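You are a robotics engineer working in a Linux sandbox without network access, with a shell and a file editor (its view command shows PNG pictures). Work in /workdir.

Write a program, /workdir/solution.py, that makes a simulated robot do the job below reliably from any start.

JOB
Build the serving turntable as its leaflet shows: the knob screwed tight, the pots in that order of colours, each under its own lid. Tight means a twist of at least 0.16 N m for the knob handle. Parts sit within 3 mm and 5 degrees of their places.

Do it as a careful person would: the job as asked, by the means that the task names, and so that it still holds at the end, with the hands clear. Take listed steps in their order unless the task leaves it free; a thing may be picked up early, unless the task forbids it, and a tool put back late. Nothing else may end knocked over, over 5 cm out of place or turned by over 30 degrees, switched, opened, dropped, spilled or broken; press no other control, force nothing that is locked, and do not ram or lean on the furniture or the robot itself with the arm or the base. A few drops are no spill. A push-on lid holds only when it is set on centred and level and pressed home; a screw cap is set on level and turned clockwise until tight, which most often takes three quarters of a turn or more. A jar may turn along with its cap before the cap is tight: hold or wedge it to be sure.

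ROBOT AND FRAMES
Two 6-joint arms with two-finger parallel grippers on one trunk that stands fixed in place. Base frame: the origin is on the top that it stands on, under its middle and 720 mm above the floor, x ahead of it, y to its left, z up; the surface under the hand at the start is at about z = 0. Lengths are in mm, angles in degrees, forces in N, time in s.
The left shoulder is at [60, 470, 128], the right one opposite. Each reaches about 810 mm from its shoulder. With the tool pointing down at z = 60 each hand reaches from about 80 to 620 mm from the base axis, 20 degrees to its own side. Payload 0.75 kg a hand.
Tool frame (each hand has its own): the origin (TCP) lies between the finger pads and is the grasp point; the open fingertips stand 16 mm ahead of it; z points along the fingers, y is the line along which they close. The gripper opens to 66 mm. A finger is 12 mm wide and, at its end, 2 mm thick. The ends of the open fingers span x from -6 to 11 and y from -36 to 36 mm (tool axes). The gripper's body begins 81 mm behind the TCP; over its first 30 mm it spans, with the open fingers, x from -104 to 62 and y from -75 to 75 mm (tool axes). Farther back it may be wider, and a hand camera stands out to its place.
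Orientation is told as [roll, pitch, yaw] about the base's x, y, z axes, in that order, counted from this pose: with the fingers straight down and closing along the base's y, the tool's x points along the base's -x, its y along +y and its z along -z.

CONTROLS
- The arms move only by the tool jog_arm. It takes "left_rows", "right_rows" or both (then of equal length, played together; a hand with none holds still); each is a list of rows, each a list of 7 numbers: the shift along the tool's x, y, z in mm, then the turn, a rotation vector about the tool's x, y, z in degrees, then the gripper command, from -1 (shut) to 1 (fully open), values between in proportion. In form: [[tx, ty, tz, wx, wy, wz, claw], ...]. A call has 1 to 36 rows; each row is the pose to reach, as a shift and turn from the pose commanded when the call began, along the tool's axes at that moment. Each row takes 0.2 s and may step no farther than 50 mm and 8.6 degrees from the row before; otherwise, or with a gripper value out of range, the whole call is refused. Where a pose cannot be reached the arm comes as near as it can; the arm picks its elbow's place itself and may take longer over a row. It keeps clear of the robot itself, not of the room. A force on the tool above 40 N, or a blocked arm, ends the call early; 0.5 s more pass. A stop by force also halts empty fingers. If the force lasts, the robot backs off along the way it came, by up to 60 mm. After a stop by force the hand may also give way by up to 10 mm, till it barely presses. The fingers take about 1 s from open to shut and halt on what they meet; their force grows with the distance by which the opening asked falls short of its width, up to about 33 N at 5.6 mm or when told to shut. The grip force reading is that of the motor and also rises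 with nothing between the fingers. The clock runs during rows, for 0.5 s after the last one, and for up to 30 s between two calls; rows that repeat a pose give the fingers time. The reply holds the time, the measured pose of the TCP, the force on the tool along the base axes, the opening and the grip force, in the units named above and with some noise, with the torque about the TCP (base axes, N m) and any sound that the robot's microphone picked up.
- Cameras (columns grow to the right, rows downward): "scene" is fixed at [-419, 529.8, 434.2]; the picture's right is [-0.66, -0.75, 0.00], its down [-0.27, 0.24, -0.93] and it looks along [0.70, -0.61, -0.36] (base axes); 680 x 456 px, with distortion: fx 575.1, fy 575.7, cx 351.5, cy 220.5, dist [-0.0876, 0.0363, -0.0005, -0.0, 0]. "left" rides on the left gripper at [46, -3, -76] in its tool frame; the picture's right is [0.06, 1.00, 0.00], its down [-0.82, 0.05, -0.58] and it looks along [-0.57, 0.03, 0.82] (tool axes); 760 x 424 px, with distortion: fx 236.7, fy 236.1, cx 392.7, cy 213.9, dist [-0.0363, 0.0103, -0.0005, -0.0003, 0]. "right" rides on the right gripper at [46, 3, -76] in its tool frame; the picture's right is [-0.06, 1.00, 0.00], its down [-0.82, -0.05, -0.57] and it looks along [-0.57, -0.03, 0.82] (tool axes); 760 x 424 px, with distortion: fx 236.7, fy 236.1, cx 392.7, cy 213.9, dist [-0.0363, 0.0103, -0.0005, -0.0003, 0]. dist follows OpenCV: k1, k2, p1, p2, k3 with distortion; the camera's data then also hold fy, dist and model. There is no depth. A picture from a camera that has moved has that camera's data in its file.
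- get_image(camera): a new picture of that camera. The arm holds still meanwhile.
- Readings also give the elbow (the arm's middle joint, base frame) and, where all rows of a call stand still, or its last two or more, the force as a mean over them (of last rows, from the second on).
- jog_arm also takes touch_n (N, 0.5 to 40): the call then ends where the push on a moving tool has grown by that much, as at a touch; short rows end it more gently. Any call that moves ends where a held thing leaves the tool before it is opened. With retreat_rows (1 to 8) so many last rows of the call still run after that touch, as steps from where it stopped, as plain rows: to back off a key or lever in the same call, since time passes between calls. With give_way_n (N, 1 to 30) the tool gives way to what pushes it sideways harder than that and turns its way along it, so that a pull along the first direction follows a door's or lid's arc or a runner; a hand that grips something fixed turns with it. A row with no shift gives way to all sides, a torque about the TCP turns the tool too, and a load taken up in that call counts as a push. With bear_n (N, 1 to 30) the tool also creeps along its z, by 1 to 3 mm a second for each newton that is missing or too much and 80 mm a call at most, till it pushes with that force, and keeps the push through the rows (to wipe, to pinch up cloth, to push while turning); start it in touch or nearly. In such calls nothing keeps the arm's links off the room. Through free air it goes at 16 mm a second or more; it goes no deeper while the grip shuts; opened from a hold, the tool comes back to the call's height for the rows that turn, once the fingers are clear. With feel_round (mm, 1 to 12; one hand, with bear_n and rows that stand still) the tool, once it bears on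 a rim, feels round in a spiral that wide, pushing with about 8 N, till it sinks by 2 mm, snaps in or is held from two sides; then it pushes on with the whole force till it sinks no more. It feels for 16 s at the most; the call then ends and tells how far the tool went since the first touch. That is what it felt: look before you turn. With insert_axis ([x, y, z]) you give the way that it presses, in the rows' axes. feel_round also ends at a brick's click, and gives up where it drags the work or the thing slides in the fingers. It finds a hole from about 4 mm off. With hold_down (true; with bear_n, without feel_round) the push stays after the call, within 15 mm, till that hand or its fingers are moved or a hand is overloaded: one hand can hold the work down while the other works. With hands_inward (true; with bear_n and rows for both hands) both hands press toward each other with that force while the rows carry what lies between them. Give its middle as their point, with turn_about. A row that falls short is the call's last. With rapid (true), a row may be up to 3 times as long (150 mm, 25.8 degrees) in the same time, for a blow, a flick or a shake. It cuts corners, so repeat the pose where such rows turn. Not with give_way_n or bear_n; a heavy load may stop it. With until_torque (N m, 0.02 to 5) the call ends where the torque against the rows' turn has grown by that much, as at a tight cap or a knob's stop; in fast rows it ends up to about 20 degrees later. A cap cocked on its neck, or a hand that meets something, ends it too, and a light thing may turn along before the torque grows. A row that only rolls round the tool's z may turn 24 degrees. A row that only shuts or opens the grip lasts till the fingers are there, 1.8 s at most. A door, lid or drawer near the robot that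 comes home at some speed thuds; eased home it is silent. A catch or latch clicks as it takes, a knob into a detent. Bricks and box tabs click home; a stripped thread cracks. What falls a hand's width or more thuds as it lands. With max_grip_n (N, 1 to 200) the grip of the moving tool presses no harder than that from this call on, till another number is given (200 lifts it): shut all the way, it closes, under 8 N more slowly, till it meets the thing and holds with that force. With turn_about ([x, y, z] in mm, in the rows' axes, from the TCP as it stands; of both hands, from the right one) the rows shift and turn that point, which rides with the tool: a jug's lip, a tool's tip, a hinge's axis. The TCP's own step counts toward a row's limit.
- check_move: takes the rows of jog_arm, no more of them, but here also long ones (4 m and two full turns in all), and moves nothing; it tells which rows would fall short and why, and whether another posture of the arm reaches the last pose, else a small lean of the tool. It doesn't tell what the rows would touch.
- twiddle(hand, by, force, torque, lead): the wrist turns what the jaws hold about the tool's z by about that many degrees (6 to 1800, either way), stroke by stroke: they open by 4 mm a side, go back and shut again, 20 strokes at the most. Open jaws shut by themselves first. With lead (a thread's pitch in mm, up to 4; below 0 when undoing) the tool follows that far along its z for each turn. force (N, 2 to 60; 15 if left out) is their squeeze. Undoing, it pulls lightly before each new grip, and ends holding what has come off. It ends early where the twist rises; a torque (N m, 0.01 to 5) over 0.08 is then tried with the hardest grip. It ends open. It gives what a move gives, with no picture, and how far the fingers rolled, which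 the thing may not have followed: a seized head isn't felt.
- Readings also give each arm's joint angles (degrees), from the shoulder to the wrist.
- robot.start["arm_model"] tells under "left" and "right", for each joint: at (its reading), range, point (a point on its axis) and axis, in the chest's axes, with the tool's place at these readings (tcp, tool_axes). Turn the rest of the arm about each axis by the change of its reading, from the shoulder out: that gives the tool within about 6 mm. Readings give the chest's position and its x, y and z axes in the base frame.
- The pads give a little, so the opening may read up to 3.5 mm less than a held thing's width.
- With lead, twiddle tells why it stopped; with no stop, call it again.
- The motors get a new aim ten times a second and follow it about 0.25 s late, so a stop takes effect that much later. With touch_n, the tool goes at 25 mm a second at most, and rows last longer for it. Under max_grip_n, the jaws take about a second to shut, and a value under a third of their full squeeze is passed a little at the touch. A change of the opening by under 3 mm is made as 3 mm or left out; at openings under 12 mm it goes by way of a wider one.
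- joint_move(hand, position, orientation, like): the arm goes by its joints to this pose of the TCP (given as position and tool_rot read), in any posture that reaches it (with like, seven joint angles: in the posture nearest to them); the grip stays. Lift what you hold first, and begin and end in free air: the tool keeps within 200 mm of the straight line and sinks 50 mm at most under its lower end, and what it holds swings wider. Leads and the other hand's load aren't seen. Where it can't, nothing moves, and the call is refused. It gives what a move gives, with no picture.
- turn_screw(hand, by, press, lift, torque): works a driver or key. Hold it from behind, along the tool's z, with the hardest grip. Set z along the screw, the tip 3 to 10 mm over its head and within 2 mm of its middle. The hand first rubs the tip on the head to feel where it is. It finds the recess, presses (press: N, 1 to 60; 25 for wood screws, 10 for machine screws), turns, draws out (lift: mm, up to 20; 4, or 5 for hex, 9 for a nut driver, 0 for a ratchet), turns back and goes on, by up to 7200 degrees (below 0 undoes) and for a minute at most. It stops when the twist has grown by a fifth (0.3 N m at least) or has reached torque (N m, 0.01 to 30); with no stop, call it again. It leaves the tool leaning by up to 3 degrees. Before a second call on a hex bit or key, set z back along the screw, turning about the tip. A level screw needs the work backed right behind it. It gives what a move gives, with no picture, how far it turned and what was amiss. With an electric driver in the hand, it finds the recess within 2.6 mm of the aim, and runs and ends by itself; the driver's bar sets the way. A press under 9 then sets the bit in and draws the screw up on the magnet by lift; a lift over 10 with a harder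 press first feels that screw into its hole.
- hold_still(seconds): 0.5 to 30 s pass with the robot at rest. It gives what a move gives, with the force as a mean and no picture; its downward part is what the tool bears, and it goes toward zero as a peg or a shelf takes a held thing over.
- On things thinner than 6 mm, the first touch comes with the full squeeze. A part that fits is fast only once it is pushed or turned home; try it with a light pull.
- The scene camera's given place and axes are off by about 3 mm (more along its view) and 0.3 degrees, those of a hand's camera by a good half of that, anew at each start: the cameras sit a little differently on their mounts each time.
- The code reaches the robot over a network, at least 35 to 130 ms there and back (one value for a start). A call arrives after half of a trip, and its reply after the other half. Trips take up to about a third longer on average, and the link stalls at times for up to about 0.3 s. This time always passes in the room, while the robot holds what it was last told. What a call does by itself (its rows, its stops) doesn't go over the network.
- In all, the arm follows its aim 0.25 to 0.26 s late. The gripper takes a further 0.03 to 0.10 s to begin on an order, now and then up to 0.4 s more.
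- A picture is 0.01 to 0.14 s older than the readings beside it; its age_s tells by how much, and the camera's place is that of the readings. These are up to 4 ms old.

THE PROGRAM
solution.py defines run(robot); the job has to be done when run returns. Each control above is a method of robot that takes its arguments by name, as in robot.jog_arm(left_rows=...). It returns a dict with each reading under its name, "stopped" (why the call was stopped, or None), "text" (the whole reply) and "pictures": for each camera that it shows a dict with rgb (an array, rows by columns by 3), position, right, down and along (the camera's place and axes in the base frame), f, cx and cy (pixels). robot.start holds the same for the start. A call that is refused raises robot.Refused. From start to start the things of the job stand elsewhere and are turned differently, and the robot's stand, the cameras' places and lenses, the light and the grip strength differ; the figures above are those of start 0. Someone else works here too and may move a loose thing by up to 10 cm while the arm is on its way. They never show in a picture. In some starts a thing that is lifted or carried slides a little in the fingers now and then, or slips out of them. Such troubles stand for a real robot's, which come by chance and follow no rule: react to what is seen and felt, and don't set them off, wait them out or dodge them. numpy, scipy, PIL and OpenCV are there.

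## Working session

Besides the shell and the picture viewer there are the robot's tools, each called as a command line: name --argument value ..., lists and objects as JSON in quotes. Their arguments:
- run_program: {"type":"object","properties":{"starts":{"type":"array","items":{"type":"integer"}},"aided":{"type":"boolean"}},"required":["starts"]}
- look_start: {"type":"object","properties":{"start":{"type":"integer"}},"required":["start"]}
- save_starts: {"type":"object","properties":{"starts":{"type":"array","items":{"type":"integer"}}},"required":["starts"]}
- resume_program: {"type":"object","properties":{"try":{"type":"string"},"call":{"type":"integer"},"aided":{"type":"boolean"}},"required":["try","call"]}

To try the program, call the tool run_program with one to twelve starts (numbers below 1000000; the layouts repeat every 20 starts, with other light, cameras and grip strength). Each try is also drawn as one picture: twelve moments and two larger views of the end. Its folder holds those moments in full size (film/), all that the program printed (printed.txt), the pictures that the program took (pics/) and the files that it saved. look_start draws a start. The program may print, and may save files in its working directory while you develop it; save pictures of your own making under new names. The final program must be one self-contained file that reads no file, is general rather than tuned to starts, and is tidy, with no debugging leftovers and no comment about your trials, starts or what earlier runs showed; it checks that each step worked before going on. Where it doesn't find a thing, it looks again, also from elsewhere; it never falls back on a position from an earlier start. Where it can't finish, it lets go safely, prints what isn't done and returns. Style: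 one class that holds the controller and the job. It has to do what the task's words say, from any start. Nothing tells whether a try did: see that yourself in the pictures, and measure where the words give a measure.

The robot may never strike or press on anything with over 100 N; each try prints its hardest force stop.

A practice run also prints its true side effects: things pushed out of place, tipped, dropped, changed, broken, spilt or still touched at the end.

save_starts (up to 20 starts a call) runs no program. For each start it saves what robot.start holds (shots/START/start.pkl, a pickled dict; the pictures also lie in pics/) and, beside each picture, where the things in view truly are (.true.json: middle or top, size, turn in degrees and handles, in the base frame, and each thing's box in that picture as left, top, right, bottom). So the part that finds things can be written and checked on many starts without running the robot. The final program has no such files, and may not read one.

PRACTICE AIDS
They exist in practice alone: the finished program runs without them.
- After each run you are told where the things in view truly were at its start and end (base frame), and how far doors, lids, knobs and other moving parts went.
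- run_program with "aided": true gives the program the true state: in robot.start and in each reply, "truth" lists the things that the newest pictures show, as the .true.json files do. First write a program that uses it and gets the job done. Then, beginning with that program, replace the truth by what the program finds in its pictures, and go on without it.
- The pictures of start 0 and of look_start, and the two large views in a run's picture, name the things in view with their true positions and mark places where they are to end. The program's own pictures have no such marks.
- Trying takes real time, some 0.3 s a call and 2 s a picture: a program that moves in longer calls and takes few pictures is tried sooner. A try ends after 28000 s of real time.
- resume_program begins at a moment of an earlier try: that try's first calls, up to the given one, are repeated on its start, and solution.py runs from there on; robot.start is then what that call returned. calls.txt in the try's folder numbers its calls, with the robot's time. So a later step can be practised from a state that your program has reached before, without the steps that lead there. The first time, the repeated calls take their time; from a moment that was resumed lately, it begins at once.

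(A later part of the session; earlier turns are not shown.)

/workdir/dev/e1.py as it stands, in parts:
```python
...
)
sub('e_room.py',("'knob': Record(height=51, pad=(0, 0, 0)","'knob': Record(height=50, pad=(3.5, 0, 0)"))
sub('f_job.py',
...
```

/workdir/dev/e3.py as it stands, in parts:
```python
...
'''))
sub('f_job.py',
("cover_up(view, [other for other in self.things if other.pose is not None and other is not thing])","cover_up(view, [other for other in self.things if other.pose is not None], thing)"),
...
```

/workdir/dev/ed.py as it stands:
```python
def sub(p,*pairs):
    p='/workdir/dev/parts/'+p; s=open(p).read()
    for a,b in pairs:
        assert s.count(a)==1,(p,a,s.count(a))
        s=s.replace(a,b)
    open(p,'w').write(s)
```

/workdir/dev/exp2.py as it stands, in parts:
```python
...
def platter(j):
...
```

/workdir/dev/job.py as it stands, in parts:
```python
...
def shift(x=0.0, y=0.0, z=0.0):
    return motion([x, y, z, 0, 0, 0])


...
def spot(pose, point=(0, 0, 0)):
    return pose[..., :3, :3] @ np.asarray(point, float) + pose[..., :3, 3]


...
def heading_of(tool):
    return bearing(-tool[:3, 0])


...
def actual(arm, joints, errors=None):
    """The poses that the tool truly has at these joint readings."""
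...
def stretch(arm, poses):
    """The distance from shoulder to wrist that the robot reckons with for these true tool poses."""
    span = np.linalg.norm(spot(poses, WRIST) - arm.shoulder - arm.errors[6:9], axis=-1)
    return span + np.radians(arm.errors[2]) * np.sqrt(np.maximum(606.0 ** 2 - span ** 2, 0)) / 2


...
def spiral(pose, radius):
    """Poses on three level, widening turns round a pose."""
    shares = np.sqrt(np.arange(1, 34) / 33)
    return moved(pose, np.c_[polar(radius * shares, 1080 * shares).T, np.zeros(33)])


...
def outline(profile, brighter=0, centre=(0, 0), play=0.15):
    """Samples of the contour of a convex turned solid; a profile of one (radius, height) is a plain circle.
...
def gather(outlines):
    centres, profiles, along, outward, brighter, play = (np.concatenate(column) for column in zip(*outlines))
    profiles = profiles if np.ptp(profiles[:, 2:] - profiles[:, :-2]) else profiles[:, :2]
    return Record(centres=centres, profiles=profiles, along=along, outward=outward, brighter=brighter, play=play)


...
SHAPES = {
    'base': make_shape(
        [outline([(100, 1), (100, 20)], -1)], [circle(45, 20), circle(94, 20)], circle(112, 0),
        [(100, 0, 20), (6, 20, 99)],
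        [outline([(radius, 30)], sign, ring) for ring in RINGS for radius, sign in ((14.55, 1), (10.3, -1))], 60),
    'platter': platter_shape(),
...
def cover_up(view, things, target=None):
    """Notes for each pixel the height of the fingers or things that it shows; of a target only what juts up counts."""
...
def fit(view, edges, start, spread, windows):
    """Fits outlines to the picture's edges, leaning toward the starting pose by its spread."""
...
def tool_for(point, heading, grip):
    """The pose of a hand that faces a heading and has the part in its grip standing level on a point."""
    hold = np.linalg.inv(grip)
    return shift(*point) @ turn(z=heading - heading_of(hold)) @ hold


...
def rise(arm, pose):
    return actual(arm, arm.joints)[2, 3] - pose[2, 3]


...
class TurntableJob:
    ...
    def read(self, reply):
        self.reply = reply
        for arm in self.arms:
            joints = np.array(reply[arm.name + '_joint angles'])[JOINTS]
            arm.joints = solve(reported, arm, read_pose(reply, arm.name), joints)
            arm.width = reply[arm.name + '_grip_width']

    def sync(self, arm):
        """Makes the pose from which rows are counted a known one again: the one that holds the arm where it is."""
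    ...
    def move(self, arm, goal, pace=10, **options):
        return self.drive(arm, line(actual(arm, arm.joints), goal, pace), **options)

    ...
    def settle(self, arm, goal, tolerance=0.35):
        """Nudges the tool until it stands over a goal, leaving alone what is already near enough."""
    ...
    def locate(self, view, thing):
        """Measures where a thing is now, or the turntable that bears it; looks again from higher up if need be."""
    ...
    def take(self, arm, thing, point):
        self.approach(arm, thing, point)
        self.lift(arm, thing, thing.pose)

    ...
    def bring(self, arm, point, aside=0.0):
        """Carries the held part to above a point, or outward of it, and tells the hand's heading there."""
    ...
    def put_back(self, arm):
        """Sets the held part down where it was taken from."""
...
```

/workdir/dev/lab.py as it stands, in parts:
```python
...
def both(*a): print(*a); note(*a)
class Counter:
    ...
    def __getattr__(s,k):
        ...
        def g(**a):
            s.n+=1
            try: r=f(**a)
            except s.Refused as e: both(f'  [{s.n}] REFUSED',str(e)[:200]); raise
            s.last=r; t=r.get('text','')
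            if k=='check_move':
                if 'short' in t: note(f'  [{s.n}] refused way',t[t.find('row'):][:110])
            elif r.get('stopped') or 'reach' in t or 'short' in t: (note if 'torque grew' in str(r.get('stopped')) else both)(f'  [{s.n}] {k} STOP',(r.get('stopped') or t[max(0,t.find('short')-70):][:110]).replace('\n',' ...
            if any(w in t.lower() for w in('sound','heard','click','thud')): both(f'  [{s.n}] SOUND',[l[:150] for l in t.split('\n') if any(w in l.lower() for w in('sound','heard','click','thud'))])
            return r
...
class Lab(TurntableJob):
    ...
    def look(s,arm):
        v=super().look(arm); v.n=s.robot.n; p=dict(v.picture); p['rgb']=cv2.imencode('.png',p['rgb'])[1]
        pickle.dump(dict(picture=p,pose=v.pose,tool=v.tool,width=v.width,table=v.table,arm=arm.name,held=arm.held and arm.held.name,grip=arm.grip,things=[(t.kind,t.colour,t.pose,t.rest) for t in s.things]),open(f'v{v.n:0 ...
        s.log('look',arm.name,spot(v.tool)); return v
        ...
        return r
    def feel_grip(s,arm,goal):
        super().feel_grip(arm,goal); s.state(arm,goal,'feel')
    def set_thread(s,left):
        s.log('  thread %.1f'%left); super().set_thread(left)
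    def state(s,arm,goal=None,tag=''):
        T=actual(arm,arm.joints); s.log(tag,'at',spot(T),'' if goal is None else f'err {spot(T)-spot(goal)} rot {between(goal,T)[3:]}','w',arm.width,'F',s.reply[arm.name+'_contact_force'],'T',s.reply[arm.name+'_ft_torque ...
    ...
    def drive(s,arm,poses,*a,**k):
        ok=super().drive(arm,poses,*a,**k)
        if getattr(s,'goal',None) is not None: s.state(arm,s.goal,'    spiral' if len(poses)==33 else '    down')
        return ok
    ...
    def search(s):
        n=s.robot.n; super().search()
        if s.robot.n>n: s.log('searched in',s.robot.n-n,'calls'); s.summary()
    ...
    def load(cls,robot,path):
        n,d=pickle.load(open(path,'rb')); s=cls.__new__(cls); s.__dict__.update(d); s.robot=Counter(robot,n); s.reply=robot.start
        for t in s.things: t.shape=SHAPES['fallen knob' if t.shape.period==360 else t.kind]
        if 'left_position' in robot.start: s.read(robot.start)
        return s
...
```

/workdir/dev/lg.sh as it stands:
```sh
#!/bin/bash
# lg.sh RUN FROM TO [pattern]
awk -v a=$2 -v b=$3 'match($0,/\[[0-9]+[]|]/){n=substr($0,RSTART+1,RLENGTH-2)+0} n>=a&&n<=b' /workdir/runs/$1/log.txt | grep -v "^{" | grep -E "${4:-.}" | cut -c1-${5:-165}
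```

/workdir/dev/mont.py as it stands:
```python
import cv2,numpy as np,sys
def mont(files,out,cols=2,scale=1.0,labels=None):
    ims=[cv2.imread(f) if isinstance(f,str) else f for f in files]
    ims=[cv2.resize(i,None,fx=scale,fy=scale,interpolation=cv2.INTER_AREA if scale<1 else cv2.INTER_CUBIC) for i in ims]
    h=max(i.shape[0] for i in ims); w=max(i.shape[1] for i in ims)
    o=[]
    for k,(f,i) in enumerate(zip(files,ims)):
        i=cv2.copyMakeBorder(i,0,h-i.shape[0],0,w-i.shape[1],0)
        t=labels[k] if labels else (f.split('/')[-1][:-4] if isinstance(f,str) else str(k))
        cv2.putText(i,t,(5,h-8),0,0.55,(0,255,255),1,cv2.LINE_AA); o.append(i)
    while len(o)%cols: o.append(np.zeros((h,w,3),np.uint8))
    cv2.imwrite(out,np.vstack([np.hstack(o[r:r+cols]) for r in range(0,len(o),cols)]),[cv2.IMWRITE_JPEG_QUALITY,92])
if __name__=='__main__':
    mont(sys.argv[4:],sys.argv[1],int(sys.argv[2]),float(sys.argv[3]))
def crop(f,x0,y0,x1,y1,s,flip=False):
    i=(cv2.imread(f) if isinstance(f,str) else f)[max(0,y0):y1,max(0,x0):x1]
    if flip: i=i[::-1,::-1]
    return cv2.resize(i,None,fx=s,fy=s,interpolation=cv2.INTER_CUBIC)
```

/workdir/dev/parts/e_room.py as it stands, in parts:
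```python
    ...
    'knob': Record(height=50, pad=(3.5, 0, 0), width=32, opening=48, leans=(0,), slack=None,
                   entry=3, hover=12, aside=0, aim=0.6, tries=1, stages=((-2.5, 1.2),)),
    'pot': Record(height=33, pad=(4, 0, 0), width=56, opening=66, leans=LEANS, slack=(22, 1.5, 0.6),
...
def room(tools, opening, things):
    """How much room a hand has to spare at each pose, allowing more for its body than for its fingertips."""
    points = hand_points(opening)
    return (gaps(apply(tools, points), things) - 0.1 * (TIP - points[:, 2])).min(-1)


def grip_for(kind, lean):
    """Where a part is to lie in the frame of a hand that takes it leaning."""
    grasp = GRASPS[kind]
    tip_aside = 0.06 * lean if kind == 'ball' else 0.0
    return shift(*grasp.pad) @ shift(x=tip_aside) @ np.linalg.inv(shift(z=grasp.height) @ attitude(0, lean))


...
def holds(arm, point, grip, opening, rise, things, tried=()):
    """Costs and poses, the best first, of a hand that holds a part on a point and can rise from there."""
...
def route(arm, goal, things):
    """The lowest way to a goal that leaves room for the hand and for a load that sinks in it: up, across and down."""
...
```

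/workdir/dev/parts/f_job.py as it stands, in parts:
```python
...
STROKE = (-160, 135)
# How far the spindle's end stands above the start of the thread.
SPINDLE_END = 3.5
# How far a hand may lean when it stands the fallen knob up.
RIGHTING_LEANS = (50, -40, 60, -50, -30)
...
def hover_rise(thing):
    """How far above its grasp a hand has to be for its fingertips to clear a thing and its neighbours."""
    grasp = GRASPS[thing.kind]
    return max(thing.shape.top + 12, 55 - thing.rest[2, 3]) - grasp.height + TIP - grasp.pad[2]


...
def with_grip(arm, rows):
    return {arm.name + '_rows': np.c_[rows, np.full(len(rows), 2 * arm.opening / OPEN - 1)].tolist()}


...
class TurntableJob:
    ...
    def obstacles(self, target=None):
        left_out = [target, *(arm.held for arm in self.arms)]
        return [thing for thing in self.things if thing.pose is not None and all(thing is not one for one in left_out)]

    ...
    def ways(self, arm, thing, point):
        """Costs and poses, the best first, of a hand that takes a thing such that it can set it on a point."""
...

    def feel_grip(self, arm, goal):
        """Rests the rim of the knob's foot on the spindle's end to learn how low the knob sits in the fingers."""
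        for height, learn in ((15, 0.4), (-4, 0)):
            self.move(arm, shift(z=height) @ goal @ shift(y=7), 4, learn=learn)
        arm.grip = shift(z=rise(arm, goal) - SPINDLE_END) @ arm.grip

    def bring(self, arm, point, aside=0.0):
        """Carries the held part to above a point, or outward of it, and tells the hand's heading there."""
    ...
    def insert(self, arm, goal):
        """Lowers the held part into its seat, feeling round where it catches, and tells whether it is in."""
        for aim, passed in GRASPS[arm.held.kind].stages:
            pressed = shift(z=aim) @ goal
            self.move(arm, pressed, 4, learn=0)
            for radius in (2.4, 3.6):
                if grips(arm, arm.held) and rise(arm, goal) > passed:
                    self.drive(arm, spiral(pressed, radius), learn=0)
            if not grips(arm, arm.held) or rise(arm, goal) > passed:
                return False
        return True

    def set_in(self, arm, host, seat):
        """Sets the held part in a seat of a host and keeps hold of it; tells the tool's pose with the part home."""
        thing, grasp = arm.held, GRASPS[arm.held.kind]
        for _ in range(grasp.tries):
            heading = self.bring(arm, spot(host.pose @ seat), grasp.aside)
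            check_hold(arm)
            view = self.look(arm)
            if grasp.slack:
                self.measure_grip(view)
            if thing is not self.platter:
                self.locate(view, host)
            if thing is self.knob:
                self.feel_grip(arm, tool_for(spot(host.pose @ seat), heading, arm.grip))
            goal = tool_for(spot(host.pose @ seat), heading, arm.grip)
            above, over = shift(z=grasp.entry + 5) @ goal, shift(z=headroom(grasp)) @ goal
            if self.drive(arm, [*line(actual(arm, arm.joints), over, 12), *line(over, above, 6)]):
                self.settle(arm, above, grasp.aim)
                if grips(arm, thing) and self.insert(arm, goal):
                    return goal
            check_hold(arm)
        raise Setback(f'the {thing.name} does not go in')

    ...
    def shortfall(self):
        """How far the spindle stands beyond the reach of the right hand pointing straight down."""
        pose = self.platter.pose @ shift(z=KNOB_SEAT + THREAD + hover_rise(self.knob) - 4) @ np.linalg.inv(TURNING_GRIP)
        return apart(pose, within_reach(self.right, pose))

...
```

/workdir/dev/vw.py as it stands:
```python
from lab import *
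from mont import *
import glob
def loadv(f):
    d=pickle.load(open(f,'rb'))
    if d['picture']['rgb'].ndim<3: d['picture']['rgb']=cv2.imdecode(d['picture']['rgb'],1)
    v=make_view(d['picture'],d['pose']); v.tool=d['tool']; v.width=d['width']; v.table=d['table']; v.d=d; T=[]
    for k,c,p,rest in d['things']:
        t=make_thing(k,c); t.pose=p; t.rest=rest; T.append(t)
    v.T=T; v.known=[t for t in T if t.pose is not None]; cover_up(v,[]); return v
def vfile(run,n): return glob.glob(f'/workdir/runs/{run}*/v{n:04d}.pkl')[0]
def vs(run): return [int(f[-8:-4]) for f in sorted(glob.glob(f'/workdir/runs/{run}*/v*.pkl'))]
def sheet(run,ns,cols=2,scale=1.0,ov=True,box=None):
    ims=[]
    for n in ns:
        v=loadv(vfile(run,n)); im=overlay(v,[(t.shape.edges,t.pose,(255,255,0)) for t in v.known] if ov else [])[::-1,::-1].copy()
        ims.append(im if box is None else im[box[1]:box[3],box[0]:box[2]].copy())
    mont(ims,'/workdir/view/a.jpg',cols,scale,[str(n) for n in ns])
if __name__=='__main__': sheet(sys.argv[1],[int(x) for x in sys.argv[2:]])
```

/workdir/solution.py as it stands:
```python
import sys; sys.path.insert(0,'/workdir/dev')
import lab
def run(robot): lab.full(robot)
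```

View /workdir/view/a.jpg

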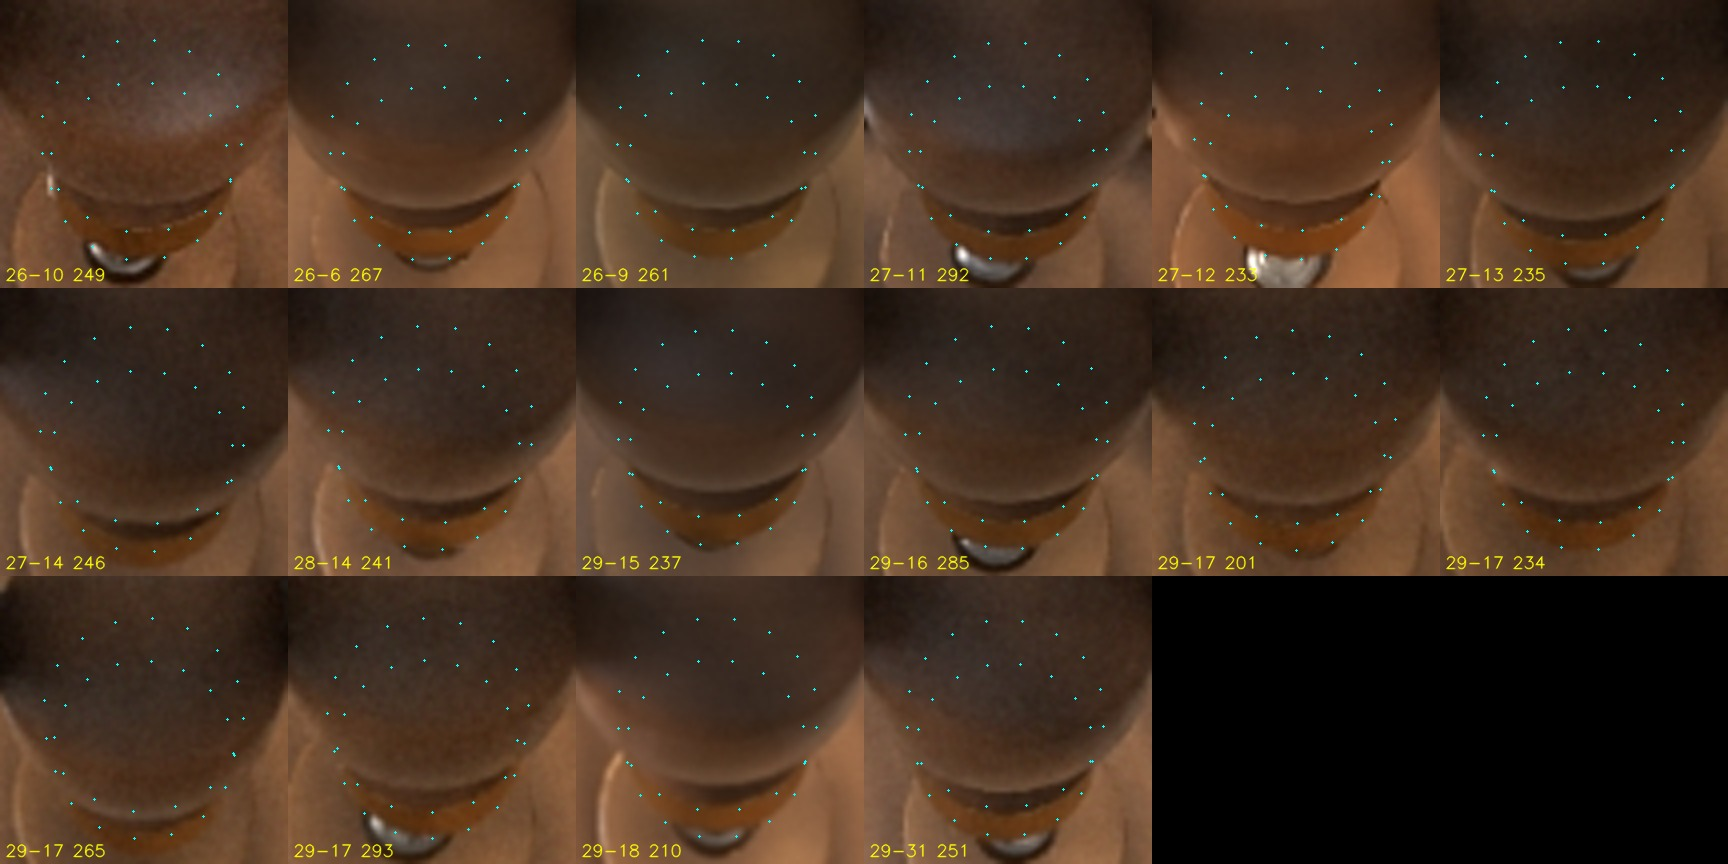

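```bash
cd /workdir/dev; ls ../runs/029_start17/ck_1* ; cat > exp10.py <<'E'
from lab import *
import lab
FOOT=gather([outline([(12.4,13.5)],-1)])
def foot(j,a):
    v=j.look(a); cover_up(v,[]); K=a.held.pose; e=copy.copy(FOOT); d=(spot(v.pose)-spot(K))@K[:3,:3]; m=FOOT.outward[:,:2]@d[:2]/np.linalg.norm(d[:2])>.6
    for k in vars(e): setattr(e,k,getattr(FOOT,k)[m])
    r=fit(v,e,K,(3,3,.05,.05,.05,.05),(5,4,3,2)); return v,((spot(r.pose)-spot(K))@v.tool[:3,:3])[:2]
def run(robot):
    j=Lab.load(robot,'/workdir/runs/029_start17/ck_188.pkl'); a=j.right; seat=shift(z=54); fresh=False
    plan=[(0,0,'L'),(1.5,0,'L'),(-1.5,0,'L'),(0,1.5,'L'),(0,-1.5,'L'),(2.5,0,'L'),(-2.5,0,'L'),(0,2.5,'L'),(0,-2.5,'L'),(2.5,0,'F'),(-2.5,0,'F'),(0,2.5,'F'),(0,-2.5,'F')]
    for x,y,how in plan:
        if not fresh:
            j.knob.tried=[]; j.take(a,j.knob,spot(j.platter.pose@seat)); fresh=True
        h=j.bring(a,spot(j.platter.pose@seat)); v,f0=foot(j,a); j.locate(v,j.platter)
        g0=tool_for(spot(j.platter.pose@seat),h,a.grip); g=g0@shift(x,y)
        j.move(a,shift(z=8)@g,6); j.settle(a,shift(z=8)@g,.6)
        e=lambda: ((spot(actual(a,a.joints))-spot(g0))@g0[:3,:3]*(1,1,-1)).round(1).tolist()
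        out=[how,(x,y),'foot',f0.round(1).tolist(),'above',e()]
        p=shift(z=-1.2)@g; j.move(a,p,4,learn=0); out+=['down',e()]
        if how=='L':
            for r in (2.4,3.6):
                if rise(a,g)>.6: j.drive(a,spiral(p,r),learn=0); out+=['sp',e()]
        elif rise(a,g)>.6:
            t0=j.reply['clock']; j.read(j.robot.jog_arm(right_rows=[[0,0,0,0,0,0,-1]]*3,bear_n=4,feel_round=4)); out+=['feel',e(),'%.0fs'%(j.reply['clock']-t0),str(j.reply['stopped'])[:90]]; j.sync(a)
        j.move(a,shift(z=16)@actual(a,a.joints),4); v,f1=foot(j,a); both(*out,'foot',f1.round(1).tolist())
        if np.linalg.norm(f1)>1.2:
            j.put_back(a); j.knob.sure=False; j.lead=spot(j.knob.pose); j.search(); fresh=False
    if a.held: j.put_back(a)
E
printf "import sys; sys.path.insert(0,'/workdir/dev')\nimport exp10\ndef run(robot): exp10.run(robot)\n" > ../solution.py
```

```text
../runs/029_start17/ck_113.pkl
../runs/029_start17/ck_126.pkl
../runs/029_start17/ck_140.pkl
../runs/029_start17/ck_159.pkl
../runs/029_start17/ck_188.pkl
```

resume_program --try "029_start17" --call 188

```text
start 17: the program ran to its end; ended at 568 s after 172 calls; force stops 0; side effects: none; picture: runs/030_start17/film.png
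truly, at the start (base frame, mm): turntable base middle [285.0, -87.0, 50.0], turned -92.0 degrees; steel ball middle [166.0, 318.0, 21.0], turned -81.0 degrees; steel ball middle [175.0, 267.0, 21.0], turned -81.0 degrees; steel ball middle [183.0, 215.0, 21.0], turned -81.0 degrees; steel ball middle [191.0, 164.0, 21.0], turned -81.0 degrees; steel ball middle [200.0, 113.0, 21.0], turned -81.0 degrees; steel ball middle [208.0, 62.0, 21.0], turned -81.0 degrees; platter middle [366.0, 191.0, 22.0], turned -89.0 degrees; relish pot middle [400.0, -254.0, 21.0], turned -58.0 degrees; pot lid middle [214.0, -485.0, 16.0], turned -82.0 degrees; relish pot middle [487.0, -285.0, 21.0], turned -92.0 degrees; pot lid middle [170.0, -265.0, 16.0], turned -109.0 degrees; relish pot middle [313.0, -264.0, 21.0], turned -95.0 degrees; pot lid middle [342.0, -495.0, 16.0], turned -93.0 degrees; relish pot middle [568.0, -350.0, 21.0], turned -90.0 degrees; pot lid middle [217.0, -358.0, 16.0], turned -107.0 degrees
truly, at the end (base frame, mm): turntable base middle [283.0, -95.0, 50.0], turned -91.0 degrees; platter middle [282.0, -97.0, 64.0], turned -112.0 degrees; relish pot middle [400.0, -254.0, 21.0], turned -58.0 degrees; pot lid middle [214.0, -485.0, 16.0], turned -82.0 degrees; relish pot middle [487.0, -285.0, 21.0], turned -92.0 degrees; pot lid middle [170.0, -265.0, 16.0], turned -109.0 degrees; relish pot middle [313.0, -264.0, 21.0], turned -95.0 degrees; pot lid middle [342.0, -495.0, 16.0], turned -93.0 degrees; relish pot middle [568.0, -350.0, 21.0], turned -90.0 degrees; pot lid middle [217.0, -358.0, 16.0], turned -107.0 degrees; relish pot middle [388.0, -377.0, 21.0], turned -90.0 degrees; pot lid middle [301.0, -376.0, 16.0], turned -100.0 degrees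; knob handle middle [403.0, -460.0, 27.0], turned -79.0 degrees; rosette middle [280.0, 430.0, 8.0], turned -90.0 degrees; rosette middle [220.0, 430.0, 8.0], turned -90.0 degrees; rosette middle [340.0, 430.0, 8.0], turned -90.0 degrees
L (0, 0) foot [-0.4, -0.4] above [0.3, 0.3, 8.9] down [-2.3, -1.0, 3.0] sp [-0.8, 0.3, -1.0] foot [0.6, -0.2]
L (1.5, 0) foot [0.6, -0.2] above [0.3, 0.1, 9.5] down [1.4, 0.1, 3.4] sp [0.6, -1.1, 3.6] sp [0.0, -2.8, 3.4] foot [1.5, -0.0]
L (-1.5, 0) foot [-0.5, -0.0] above [-1.2, 0.4, 7.0] down [-3.8, 0.5, 2.4] sp [-1.7, 0.4, -1.0] foot [0.6, -0.0]
L (0, 1.5) foot [0.7, -0.1] above [0.1, 1.2, 8.6] down [-1.3, 1.2, 2.8] sp [0.7, 0.5, -1.9] foot [-0.3, -0.1]
L (0, -1.5) foot [-0.3, -0.5] above [-0.4, -1.3, 7.8] down [-1.3, -2.5, 2.5] sp [-0.9, -3.0, 2.6] sp [-1.3, -3.6, 2.4] foot [0.6, 0.0]
L (2.5, 0) foot [0.6, -0.0] above [3.1, 0.0, 7.3] down [2.3, -1.6, 2.9] sp [0.7, -2.5, 2.6] sp [0.1, -2.6, 2.4] foot [0.7, 0.0]
L (-2.5, 0) foot [0.7, -0.0] above [-2.4, -0.0, 7.4] down [-3.7, 0.3, 1.8] sp [-1.4, 0.7, -1.9] foot [-0.3, 0.2]
L (0, 2.5) foot [-0.4, 0.2] above [0.2, 2.3, 9.1] down [0.2, 2.4, 2.4] sp [-1.1, 0.2, -0.9] foot [0.2, -0.4]
L (0, -2.5) foot [0.2, -0.4] above [-0.2, -3.1, 6.9] down [0.1, -3.2, 2.4] sp [-0.7, -3.2, 2.2] sp [-1.6, -4.8, 2.4] foot [0.3, -0.2]
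  [321] jog_arm STOP stopped in row 3 (right hand): it sank and bears again, or is held from two sides; the commanded pose is now the measured one
F (2.5, 0) foot [0.4, -0.1] above [2.9, -0.3, 7.4] down [2.3, 0.6, 2.4] feel [2.3, -1.8, -3.5] 12s stopped in row 3 (right hand): it sank and bears again, or is held from two sides; the com foot [-0.2, -0.4]
  [331] jog_arm STOP stopped in row 3 (right hand): it sank and bears again, or is held from two sides; the commanded pose is now the measured one
F (-2.5, 0) foot [-0.2, -0.4] above [-2.2, -0.1, 8.3] down [-1.2, -0.5, 1.0] feel [-1.0, 0.2, -3.5] 8s stopped in row 3 (right hand): it sank and bears again, or is held from two sides; the com foot [-0.7, 0.0]
  [341] jog_arm STOP stopped in row 3 (right hand): it sank and bears again, or is held from two sides; the commanded pose is now the measured one
F (0, 2.5) foot [-0.8, -0.0] above [-0.1, 2.4, 8.5] down [-1.2, 2.8, 0.9] feel [1.1, 0.3, -3.7] 10s stopped in row 3 (right hand): it sank and bears again, or is held from two sides; the com foot [-0.8, -0.4]
F (0, -2.5) foot [-0.8, -0.3] above [0.6, -3.1, 6.9] down [-0.7, -2.9, 0.8] feel [-1.6, 0.0, -4.8] 17s None foot [-0.9, -0.2]
```

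```bash
cd /workdir/dev; python - <<'E'
from ed import sub
sub('e_room.py',("stages=((-2.5, 1.2),)","stages=((-3, -0.3),)"))
sub('f_job.py',("""# How far the spindle's end stands above the start of the thread.
SPINDLE_END = 3.5
""",""),
('''    def feel_grip(self, arm, goal):
        """Rests the rim of the knob's foot on the spindle's end to learn how low the knob sits in the fingers."""
        for height, learn in ((15, 0.4), (-4, 0)):
            self.move(arm, shift(z=height) @ goal @ shift(y=7), 4, learn=learn)
        arm.grip = shift(z=rise(arm, goal) - SPINDLE_END) @ arm.grip

''',""),
("""            if thing is self.knob:
                self.feel_grip(arm, tool_for(spot(host.pose @ seat), heading, arm.grip))
""",""),
("""                    self.drive(arm, spiral(pressed, radius), learn=0)
""","""                    self.feel_round(arm, pressed, radius)
"""),
('''    def set_in(self, arm, host, seat):
''','''    def feel_round(self, arm, pressed, radius):
        """Rubs the held part round a pose. The knob bears the robot's own search, which is wider and presses harder."""
        if arm.held is self.knob:
            self.read(self.robot.jog_arm(**with_grip(arm, np.zeros((3, 6))), bear_n=4, feel_round=radius + 1.6))
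            self.sync(arm)
        else:
            self.drive(arm, spiral(pressed, radius), learn=0)

    def set_in(self, arm, host, seat):
'''))
s=open('lab.py').read()
s=s.replace("""    def feel_grip(s,arm,goal):
        super().feel_grip(arm,goal); s.state(arm,goal,'feel')
""","""    def feel_round(s,arm,pressed,radius):
        super().feel_round(arm,pressed,radius)
        if arm.held is s.knob: s.state(arm,s.goal,'    spiral')
""").replace("(note if 'torque grew' in str(r.get('stopped')) else both)","(note if 'torque grew' in str(r.get('stopped')) or 'it sank' in str(r.get('stopped')) else both)")
open('lab.py','w').write(s)
E
./use.sh; python - <<'E'
from vw import *
n,d=pickle.load(open('/workdir/runs/029_start27/ck_228.pkl','rb'))
s=Lab.__new__(Lab); s.__dict__.update(d); a=s.right
for t in s.things: t.shape=SHAPES[t.kind]
print('shortfall',s.shortfall(),a.joints,spot(actual(a,a.joints)),stretch(a,actual(a,a.joints)))
pt=spot(s.platter.pose@shift(z=54))
W=list(islice(s.ways(a,s.knob,pt),5)); print('knob ways',[(round(c,1),round(heading_of(t))) for c,t in W],spot(s.knob.pose))
print('set holds',len(list(holds(a,pt,grip_for('knob',0),48,15,s.obstacles(s.knob)))))
a.opening=48
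for c,t in W:
    g=shift(z=hover_rise(s.knob))@t; print(route(a,g,s.obstacles()) is not None)
T=actual(a,a.joints)
for t in s.obstacles():
    r=room(T,60,[t])
    if r<15: print(t.name,r,spot(t.pose))
E
```

```text
shortfall 0.0 [65.6 31.9 65.7 -0.9 71.8  7.2] [290.3  23.7 113.9] 538.9677965714528
knob ways [] [ 399.3 -175.8    0. ]
set holds 29
platter 11.122572544330527 [289.3  21.8  42. ]
```

```bash
cd /workdir/dev; ./lg.sh 029_start27 40 104 "look|knob|searched" 150 | grep -v none; grep "^{" ../runs/029_start27/log.txt | head -1; ./lg.sh 029_start27 40 104 "FIND" 150 | grep -v "ball\|knob"; python - <<'E'
from vw import *
A=vs('029_start27'); print(A[:32])
E
```

```text
[40|44s] look left [254.1 143.  130.2]
[45|52s] look right [268.9 -69.  230.3]
[48|55s] look right [269.6 -35.9 184.8]
[51|58s] look right [255.3 -38.8 169.9]
[54|63s] look right [253.3 -39.  169.6]
[57|66s] look right [239.5 -76.  139.4]
[60|70s] look right [244.  -60.7 130.1]
[63|73s] look right [270.9 -69.6 229.6]
[66|78s] look right [ 410.3 -239.6  229.9]
[69|83s] look right [ 279.8 -300.5  239.8]
[72|87s] look right [ 139.1 -209.5  272. ]
[72|87s]   FIND knob [ 405.1 -174.4    0. ] seen 0.50 sup 0.67 like 0.53 tilt 0.0
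[77|96s] look left [269.3  69.9 229.5]
[77|96s]   FIND knob FALLEN [368.1  43.2   0. ] seen 0.29 sup 0.51 like 0.90 tilt 0.0
[80|100s] look left [409.9 241.  230.1]
[83|104s] look left [279.6 300.3 239.1]
[86|107s] look left [140.4 210.3 270. ]
[86|107s]   FIND knob [355.8  68.8  -0. ] seen 0.46 sup 0.68 like 0.68 tilt 0.0
[91|114s] look right [ 234.3 -346.9  160.5]
[91|114s]   FIND knob [ 399.  -173.7    0. ] seen 0.54 sup 0.69 like 0.54 tilt 0.1
[94|118s] look right [ 143.7 -358.5  160.2]
[94|118s]   see knob [ 399.3 -175.8    0. ] seen 0.50 sup 0.74 like 0.56 tilt 0.0 d=[ 0.3 -2.1  0. ]
[99|127s] look left [133.1 177.4 170.9]
[102|130s] look left [105.2 278.4 169.8]
[102|130s] searched in 42 calls
{'base': (297, 40), 'leaflet': (520, -4), 'platter': (336, 274), 'red pot': (399, -263), 'green pot': (518, -248), 'yellow pot': (306, -156), 'blue pot': (529, -142), 'white pot': (402, -175), 'red lid': (260, -257), 'green lid': (144, -165), 'yellow lid': (238, -362), 'blue lid': (125, -42), 'white lid': (144, -358), 'knob': (399, -176)} [(147, 127), (134, 181), (160, 79), (120, 228), (107, 279), (94, 329)]
[45|52s]   FIND base [310.9  34.4   0.3] seen 1.16 sup 0.95 like 0.46 tilt 0.8 d=[ -1.8 -14.4   0.3]
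[63|73s]   FIND leaflet [520.8  -3.   57.4] seen 1.00 sup 0.96 like 0.75 tilt 60.0
[63|73s]   FIND red pot [ 397.8 -261.9    0.1] seen 0.67 sup 0.72 like 0.67 tilt 0.1
[63|73s]   FIND yellow pot [ 305.1 -155.8    0.4] seen 1.00 sup 0.82 like 0.75 tilt 0.0
[63|73s]   FIND blue pot [ 528.  -141.3   -0.1] seen 0.54 sup 0.56 like 0.42 tilt 0.0
[63|73s]   FIND red lid [ 259.1 -256.6   -0.4] seen 0.72 sup 0.80 like 0.63 tilt 0.2
[66|78s]   FIND green pot [ 518.1 -248.1    0.1] seen 1.00 sup 0.73 like 0.63 tilt 0.1
[66|78s]   FIND white pot [ 403.1 -175.2    1.6] seen 1.00 sup 0.78 like 0.68 tilt 0.0
[69|83s]   FIND yellow lid [ 239.4 -362.4    0.2] seen 1.00 sup 0.93 like 0.56 tilt 0.1
[72|87s]   FIND green lid [ 143.9 -165.5    0.2] seen 1.00 sup 0.90 like 0.69 tilt 0.0
[72|87s]   FIND blue lid [125.  -41.9  -0.1] seen 1.00 sup 0.90 like 0.73 tilt 0.1
[72|87s]   FIND white lid [ 143.8 -357.6    0.7] seen 1.00 sup 0.93 like 0.68 tilt 0.1
[77|96s]   FIND platter [335.7 274.8  -0.2] seen 1.70 sup 0.88 like 0.66 tilt 0.3
[7, 10, 13, 16, 19, 22, 25, 28, 31, 34, 37, 40, 45, 48, 51, 54, 57, 60, 63, 66, 69, 72, 77, 80, 83, 86, 91, 94, 99, 102, 105, 111]
```

```bash
cd /workdir/dev; ./lg.sh 029_start16 40 121 "look|FIND|searched" 150 | cut -c1-120 | head -90
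```

```text
[42|48s] look right [305.5 -89.  130.7]
[45|51s] look right [270.8 -69.3 229.6]
[45|51s]   FIND leaflet [528.3 -65.2  58.4] seen 1.00 sup 0.97 like 0.77 tilt 60.0
[45|51s]   FIND red pot [ 432.8 -265.7    0. ] seen 0.21 sup 0.75 like 0.63 tilt 0.0
[45|51s]   FIND yellow pot [ 302.4 -154.8   -0.3] seen 1.00 sup 0.90 like 0.75 tilt 0.1
[45|51s]   FIND red lid [ 251.3 -284.1   -0.5] seen 0.56 sup 0.88 like 0.71 tilt 0.1
[45|51s]   FIND blue lid [199.9 -78.2  -0.1] seen 0.67 sup 0.90 like 0.84 tilt 0.0
[45|51s]   FIND knob [ 411.7 -361.3   -0. ] seen 1.00 sup 0.86 like 0.64 tilt 0.1
[45|51s]   FIND ball [126.1 215.8  11. ] seen 1.00 sup 0.72 like 0.83 tilt 0.0
[45|51s]   FIND ball [138.9 265.3  11. ] seen 1.00 sup 0.79 like 0.79 tilt 0.0
[45|51s]   FIND ball [155.3 316.9  11. ] seen 0.54 sup 0.84 like 0.72 tilt 0.0
[45|51s]   FIND ball [111.6 165.8  11. ] seen 0.42 sup 0.72 like 0.72 tilt 0.0
[45|51s]   FIND ball [111.6 165.8  11. ] seen 0.42 sup 0.72 like 0.72 tilt 0.0
[45|51s]   FIND ball [111.6 165.8  11. ] seen 0.42 sup 0.72 like 0.72 tilt 0.0
[48|56s] look right [ 410.7 -239.9  232.4]
[48|56s]   FIND red pot [ 434.2 -266.5   -0. ] seen 1.00 sup 0.78 like 0.81 tilt 0.1
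[48|56s]   FIND green pot [ 517.2 -310.2    0.5] seen 0.99 sup 0.72 like 0.78 tilt 0.0
[48|56s]   FIND blue pot [ 512.3 -176.7    0.2] seen 0.96 sup 0.71 like 0.87 tilt 0.0
[48|56s]   FIND white pot [ 400.7 -171.4   -0.3] seen 1.00 sup 0.90 like 0.84 tilt 0.1
[51|61s] look right [ 278.7 -303.8  239.1]
[51|61s]   FIND yellow lid [ 215.7 -373.3   -0.1] seen 0.89 sup 0.92 like 0.70 tilt 0.0
[54|65s] look right [ 139.6 -210.6  270.1]
[54|65s]   FIND green lid [ 175.3 -172.6   -0.1] seen 1.00 sup 0.77 like 0.74 tilt 0.1
[54|65s]   FIND white lid [ 134.4 -272.7    0.1] seen 1.00 sup 0.93 like 0.84 tilt 0.0
[54|65s]   FIND ball [ 96.7 115.5  11. ] seen 1.00 sup 0.76 like 0.85 tilt 0.0
[54|65s]   FIND ball [110.9 165.9  11. ] seen 1.00 sup 0.72 like 0.84 tilt 0.0
[54|65s]   FIND ball [110.9 165.9  11. ] seen 1.00 sup 0.72 like 0.84 tilt 0.0
[54|65s]   FIND ball [81.8 65.3 11. ] seen 1.00 sup 0.76 like 0.85 tilt 0.0
[59|73s] look left [269.6  72.  229.1]
[59|73s]   FIND platter [337.5 267.7   0.5] seen 1.64 sup 0.90 like 0.68 tilt 0.1
[59|73s]   FIND ball [ 143.1 -242.8   11. ] seen 0.79 sup 0.56 like 0.45 tilt 0.0
[59|73s]   FIND ball [ 141.6 -242.4   11. ] seen 0.83 sup 0.53 like 0.40 tilt 0.0
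[59|73s]   FIND ball [ 143.3 -243.    11. ] seen 0.79 sup 0.56 like 0.45 tilt 0.0
[59|73s]   FIND ball [ 141.7 -242.6   11. ] seen 0.79 sup 0.51 like 0.40 tilt 0.0
[59|73s]   FIND ball [ 143.  -242.9   11. ] seen 0.79 sup 0.51 like 0.42 tilt 0.0
[59|73s]   FIND ball [ 143.3 -243.    11. ] seen 0.79 sup 0.56 like 0.45 tilt 0.0
[62|77s] look left [411.2 240.7 229.6]
[65|80s] look left [282.2 302.4 239.7]
[65|80s]   FIND ball [592.4 484.1  11. ] seen 1.00 sup 0.72 like 0.60 tilt 0.0
[65|80s]   FIND ball [592.4 484.1  11. ] seen 1.00 sup 0.72 like 0.60 tilt 0.0
[65|80s]   FIND ball [592.4 484.1  11. ] seen 1.00 sup 0.72 like 0.60 tilt 0.0
[65|80s]   FIND ball [592.4 484.2  11. ] seen 1.00 sup 0.68 like 0.60 tilt 0.0
[65|80s]   FIND ball [592.7 484.2  11. ] seen 1.00 sup 0.68 like 0.60 tilt 0.0
[65|80s]   FIND ball [592.4 484.1  11. ] seen 1.00 sup 0.72 like 0.60 tilt 0.0
[68|83s] look left [139.  208.  271.6]
[73|91s] look right [ 150.7 -251.8  172.2]
[76|95s] look right [ 170.1 -100.9  219.5]
[79|100s] look right [ 229.4 -428.   260.6]
[82|103s] look right [ 388.1 -400.1  220.6]
[85|106s] look right [ 369.7 -130.6  211.2]
[88|110s] look right [ 171.  -300.1  160.8]
[91|114s] look right [ 339.6 -332.8  159.3]
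[91|114s]   FIND ball [ 635.8 -141.4   11. ] seen 1.00 sup 0.57 like 0.57 tilt 0.0
[94|118s] look right [ 501.5 -215.1  170.7]
[99|126s] look left [171.3  97.1 222.6]
[99|126s]   FIND ball [502.3 485.7  11. ] seen 0.88 sup 0.51 like 0.56 tilt 0.0
[102|132s] look left [502.  487.8 169.7]
[102|132s]   FIND ball [518.6 455.8  11. ] seen 1.00 sup 0.64 like 0.66 tilt 0.0
[105|134s] look left [456.9 456.8 170.8]
[105|134s]   FIND ball [576.6 511.5  11. ] seen 1.00 sup 0.76 like 0.58 tilt 0.0
[108|137s] look left [230.2 431.1 259.9]
[108|137s]   FIND ball [522.8 458.1  11. ] seen 1.00 sup 0.72 like 0.54 tilt 0.0
[111|140s] look left [390.9 400.  220.9]
[111|140s]   FIND ball [577.  468.5  11. ] seen 1.00 sup 0.72 like 0.60 tilt 0.0
[114|144s] look left [368.8 128.9 209.4]
[117|148s] look left [169.1 298.7 158.5]
[117|148s]   FIND ball [138.4 267.4  11. ] seen 1.00 sup 0.79 like 0.84 tilt 0.0
[120|152s] look left [138.9 268.2 171.9]
[120|152s] searched in 78 calls
```

```bash
cd /workdir/dev && wc -l parts/*.py && cat use.sh && cat ed.py && cat vw.py && cat lg.sh && ls ../runs | tail -30
```

```text
  102 parts/a_geometry.py
  115 parts/b_arms.py
   89 parts/c_pictures.py
  299 parts/d_shapes.py
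  128 parts/e_room.py
  855 parts/f_job.py
 1588 total
#!/bin/bash
# use.sh            -> full logged run ; use.sh RUN CALL -> resume from a checkpoint
cd /workdir/dev; python build.py
if [ -z "$1" ]; then B="lab.full(robot)"; else B="lab.Lab.load(robot,'/workdir/runs/$1/ck_$2.pkl').run()"; fi
printf "import sys; sys.path.insert(0,'/workdir/dev')\nimport lab\ndef run(robot): $B\n" > ../solution.py
def sub(p,*pairs):
    p='/workdir/dev/parts/'+p; s=open(p).read()
    for a,b in pairs:
        assert s.count(a)==1,(p,a,s.count(a))
        s=s.replace(a,b)
    open(p,'w').write(s)
from lab import *
from mont import *
import glob
def loadv(f):
    d=pickle.load(open(f,'rb'))
    if d['picture']['rgb'].ndim<3: d['picture']['rgb']=cv2.imdecode(d['picture']['rgb'],1)
    v=make_view(d['picture'],d['pose']); v.tool=d['tool']; v.width=d['width']; v.table=d['table']; v.d=d; T=[]
    for k,c,p,rest in d['things']:
        t=make_thing(k,c); t.pose=p; t.rest=rest; T.append(t)
    v.T=T; v.known=[t for t in T if t.pose is not None]; cover_up(v,[]); return v
def vfile(run,n): return glob.glob(f'/workdir/runs/{run}*/v{n:04d}.pkl')[0]
def vs(run): return [int(f[-8:-4]) for f in sorted(glob.glob(f'/workdir/runs/{run}*/v*.pkl'))]
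def sheet(run,ns,cols=2,scale=1.0,ov=True,box=None):
    ims=[]
    for n in ns:
        v=loadv(vfile(run,n)); im=overlay(v,[(t.shape.edges,t.pose,(255,255,0)) for t in v.known] if ov else [])[::-1,::-1].copy()
        ims.append(im if box is None else im[box[1]:box[3],box[0]:box[2]].copy())
    mont(ims,'/workdir/view/a.jpg',cols,scale,[str(n) for n in ns])
if __name__=='__main__': sheet(sys.argv[1],[int(x) for x in sys.argv[2:]])
#!/bin/bash
# lg.sh RUN FROM TO [pattern]
awk -v a=$2 -v b=$3 'match($0,/\[[0-9]+[]|]/){n=substr($0,RSTART+1,RLENGTH-2)+0} n>=a&&n<=b' /workdir/runs/$1/log.txt | grep -v "^{" | grep -E "${4:-.}" | cut -c1-${5:-165}
017_start1
018_start1
019_start1
020_start0
020_start19
021_start2
021_start4
022_start6
022_start7
022_start8
022_start9
023_start8
024_start8
025_start8
026_start10
026_start6
026_start7
026_start9
027_start11
027_start12
027_start13
027_start14
028_start14
029_start15
029_start16
029_start17
029_start18
029_start27
029_start31
030_start17
```

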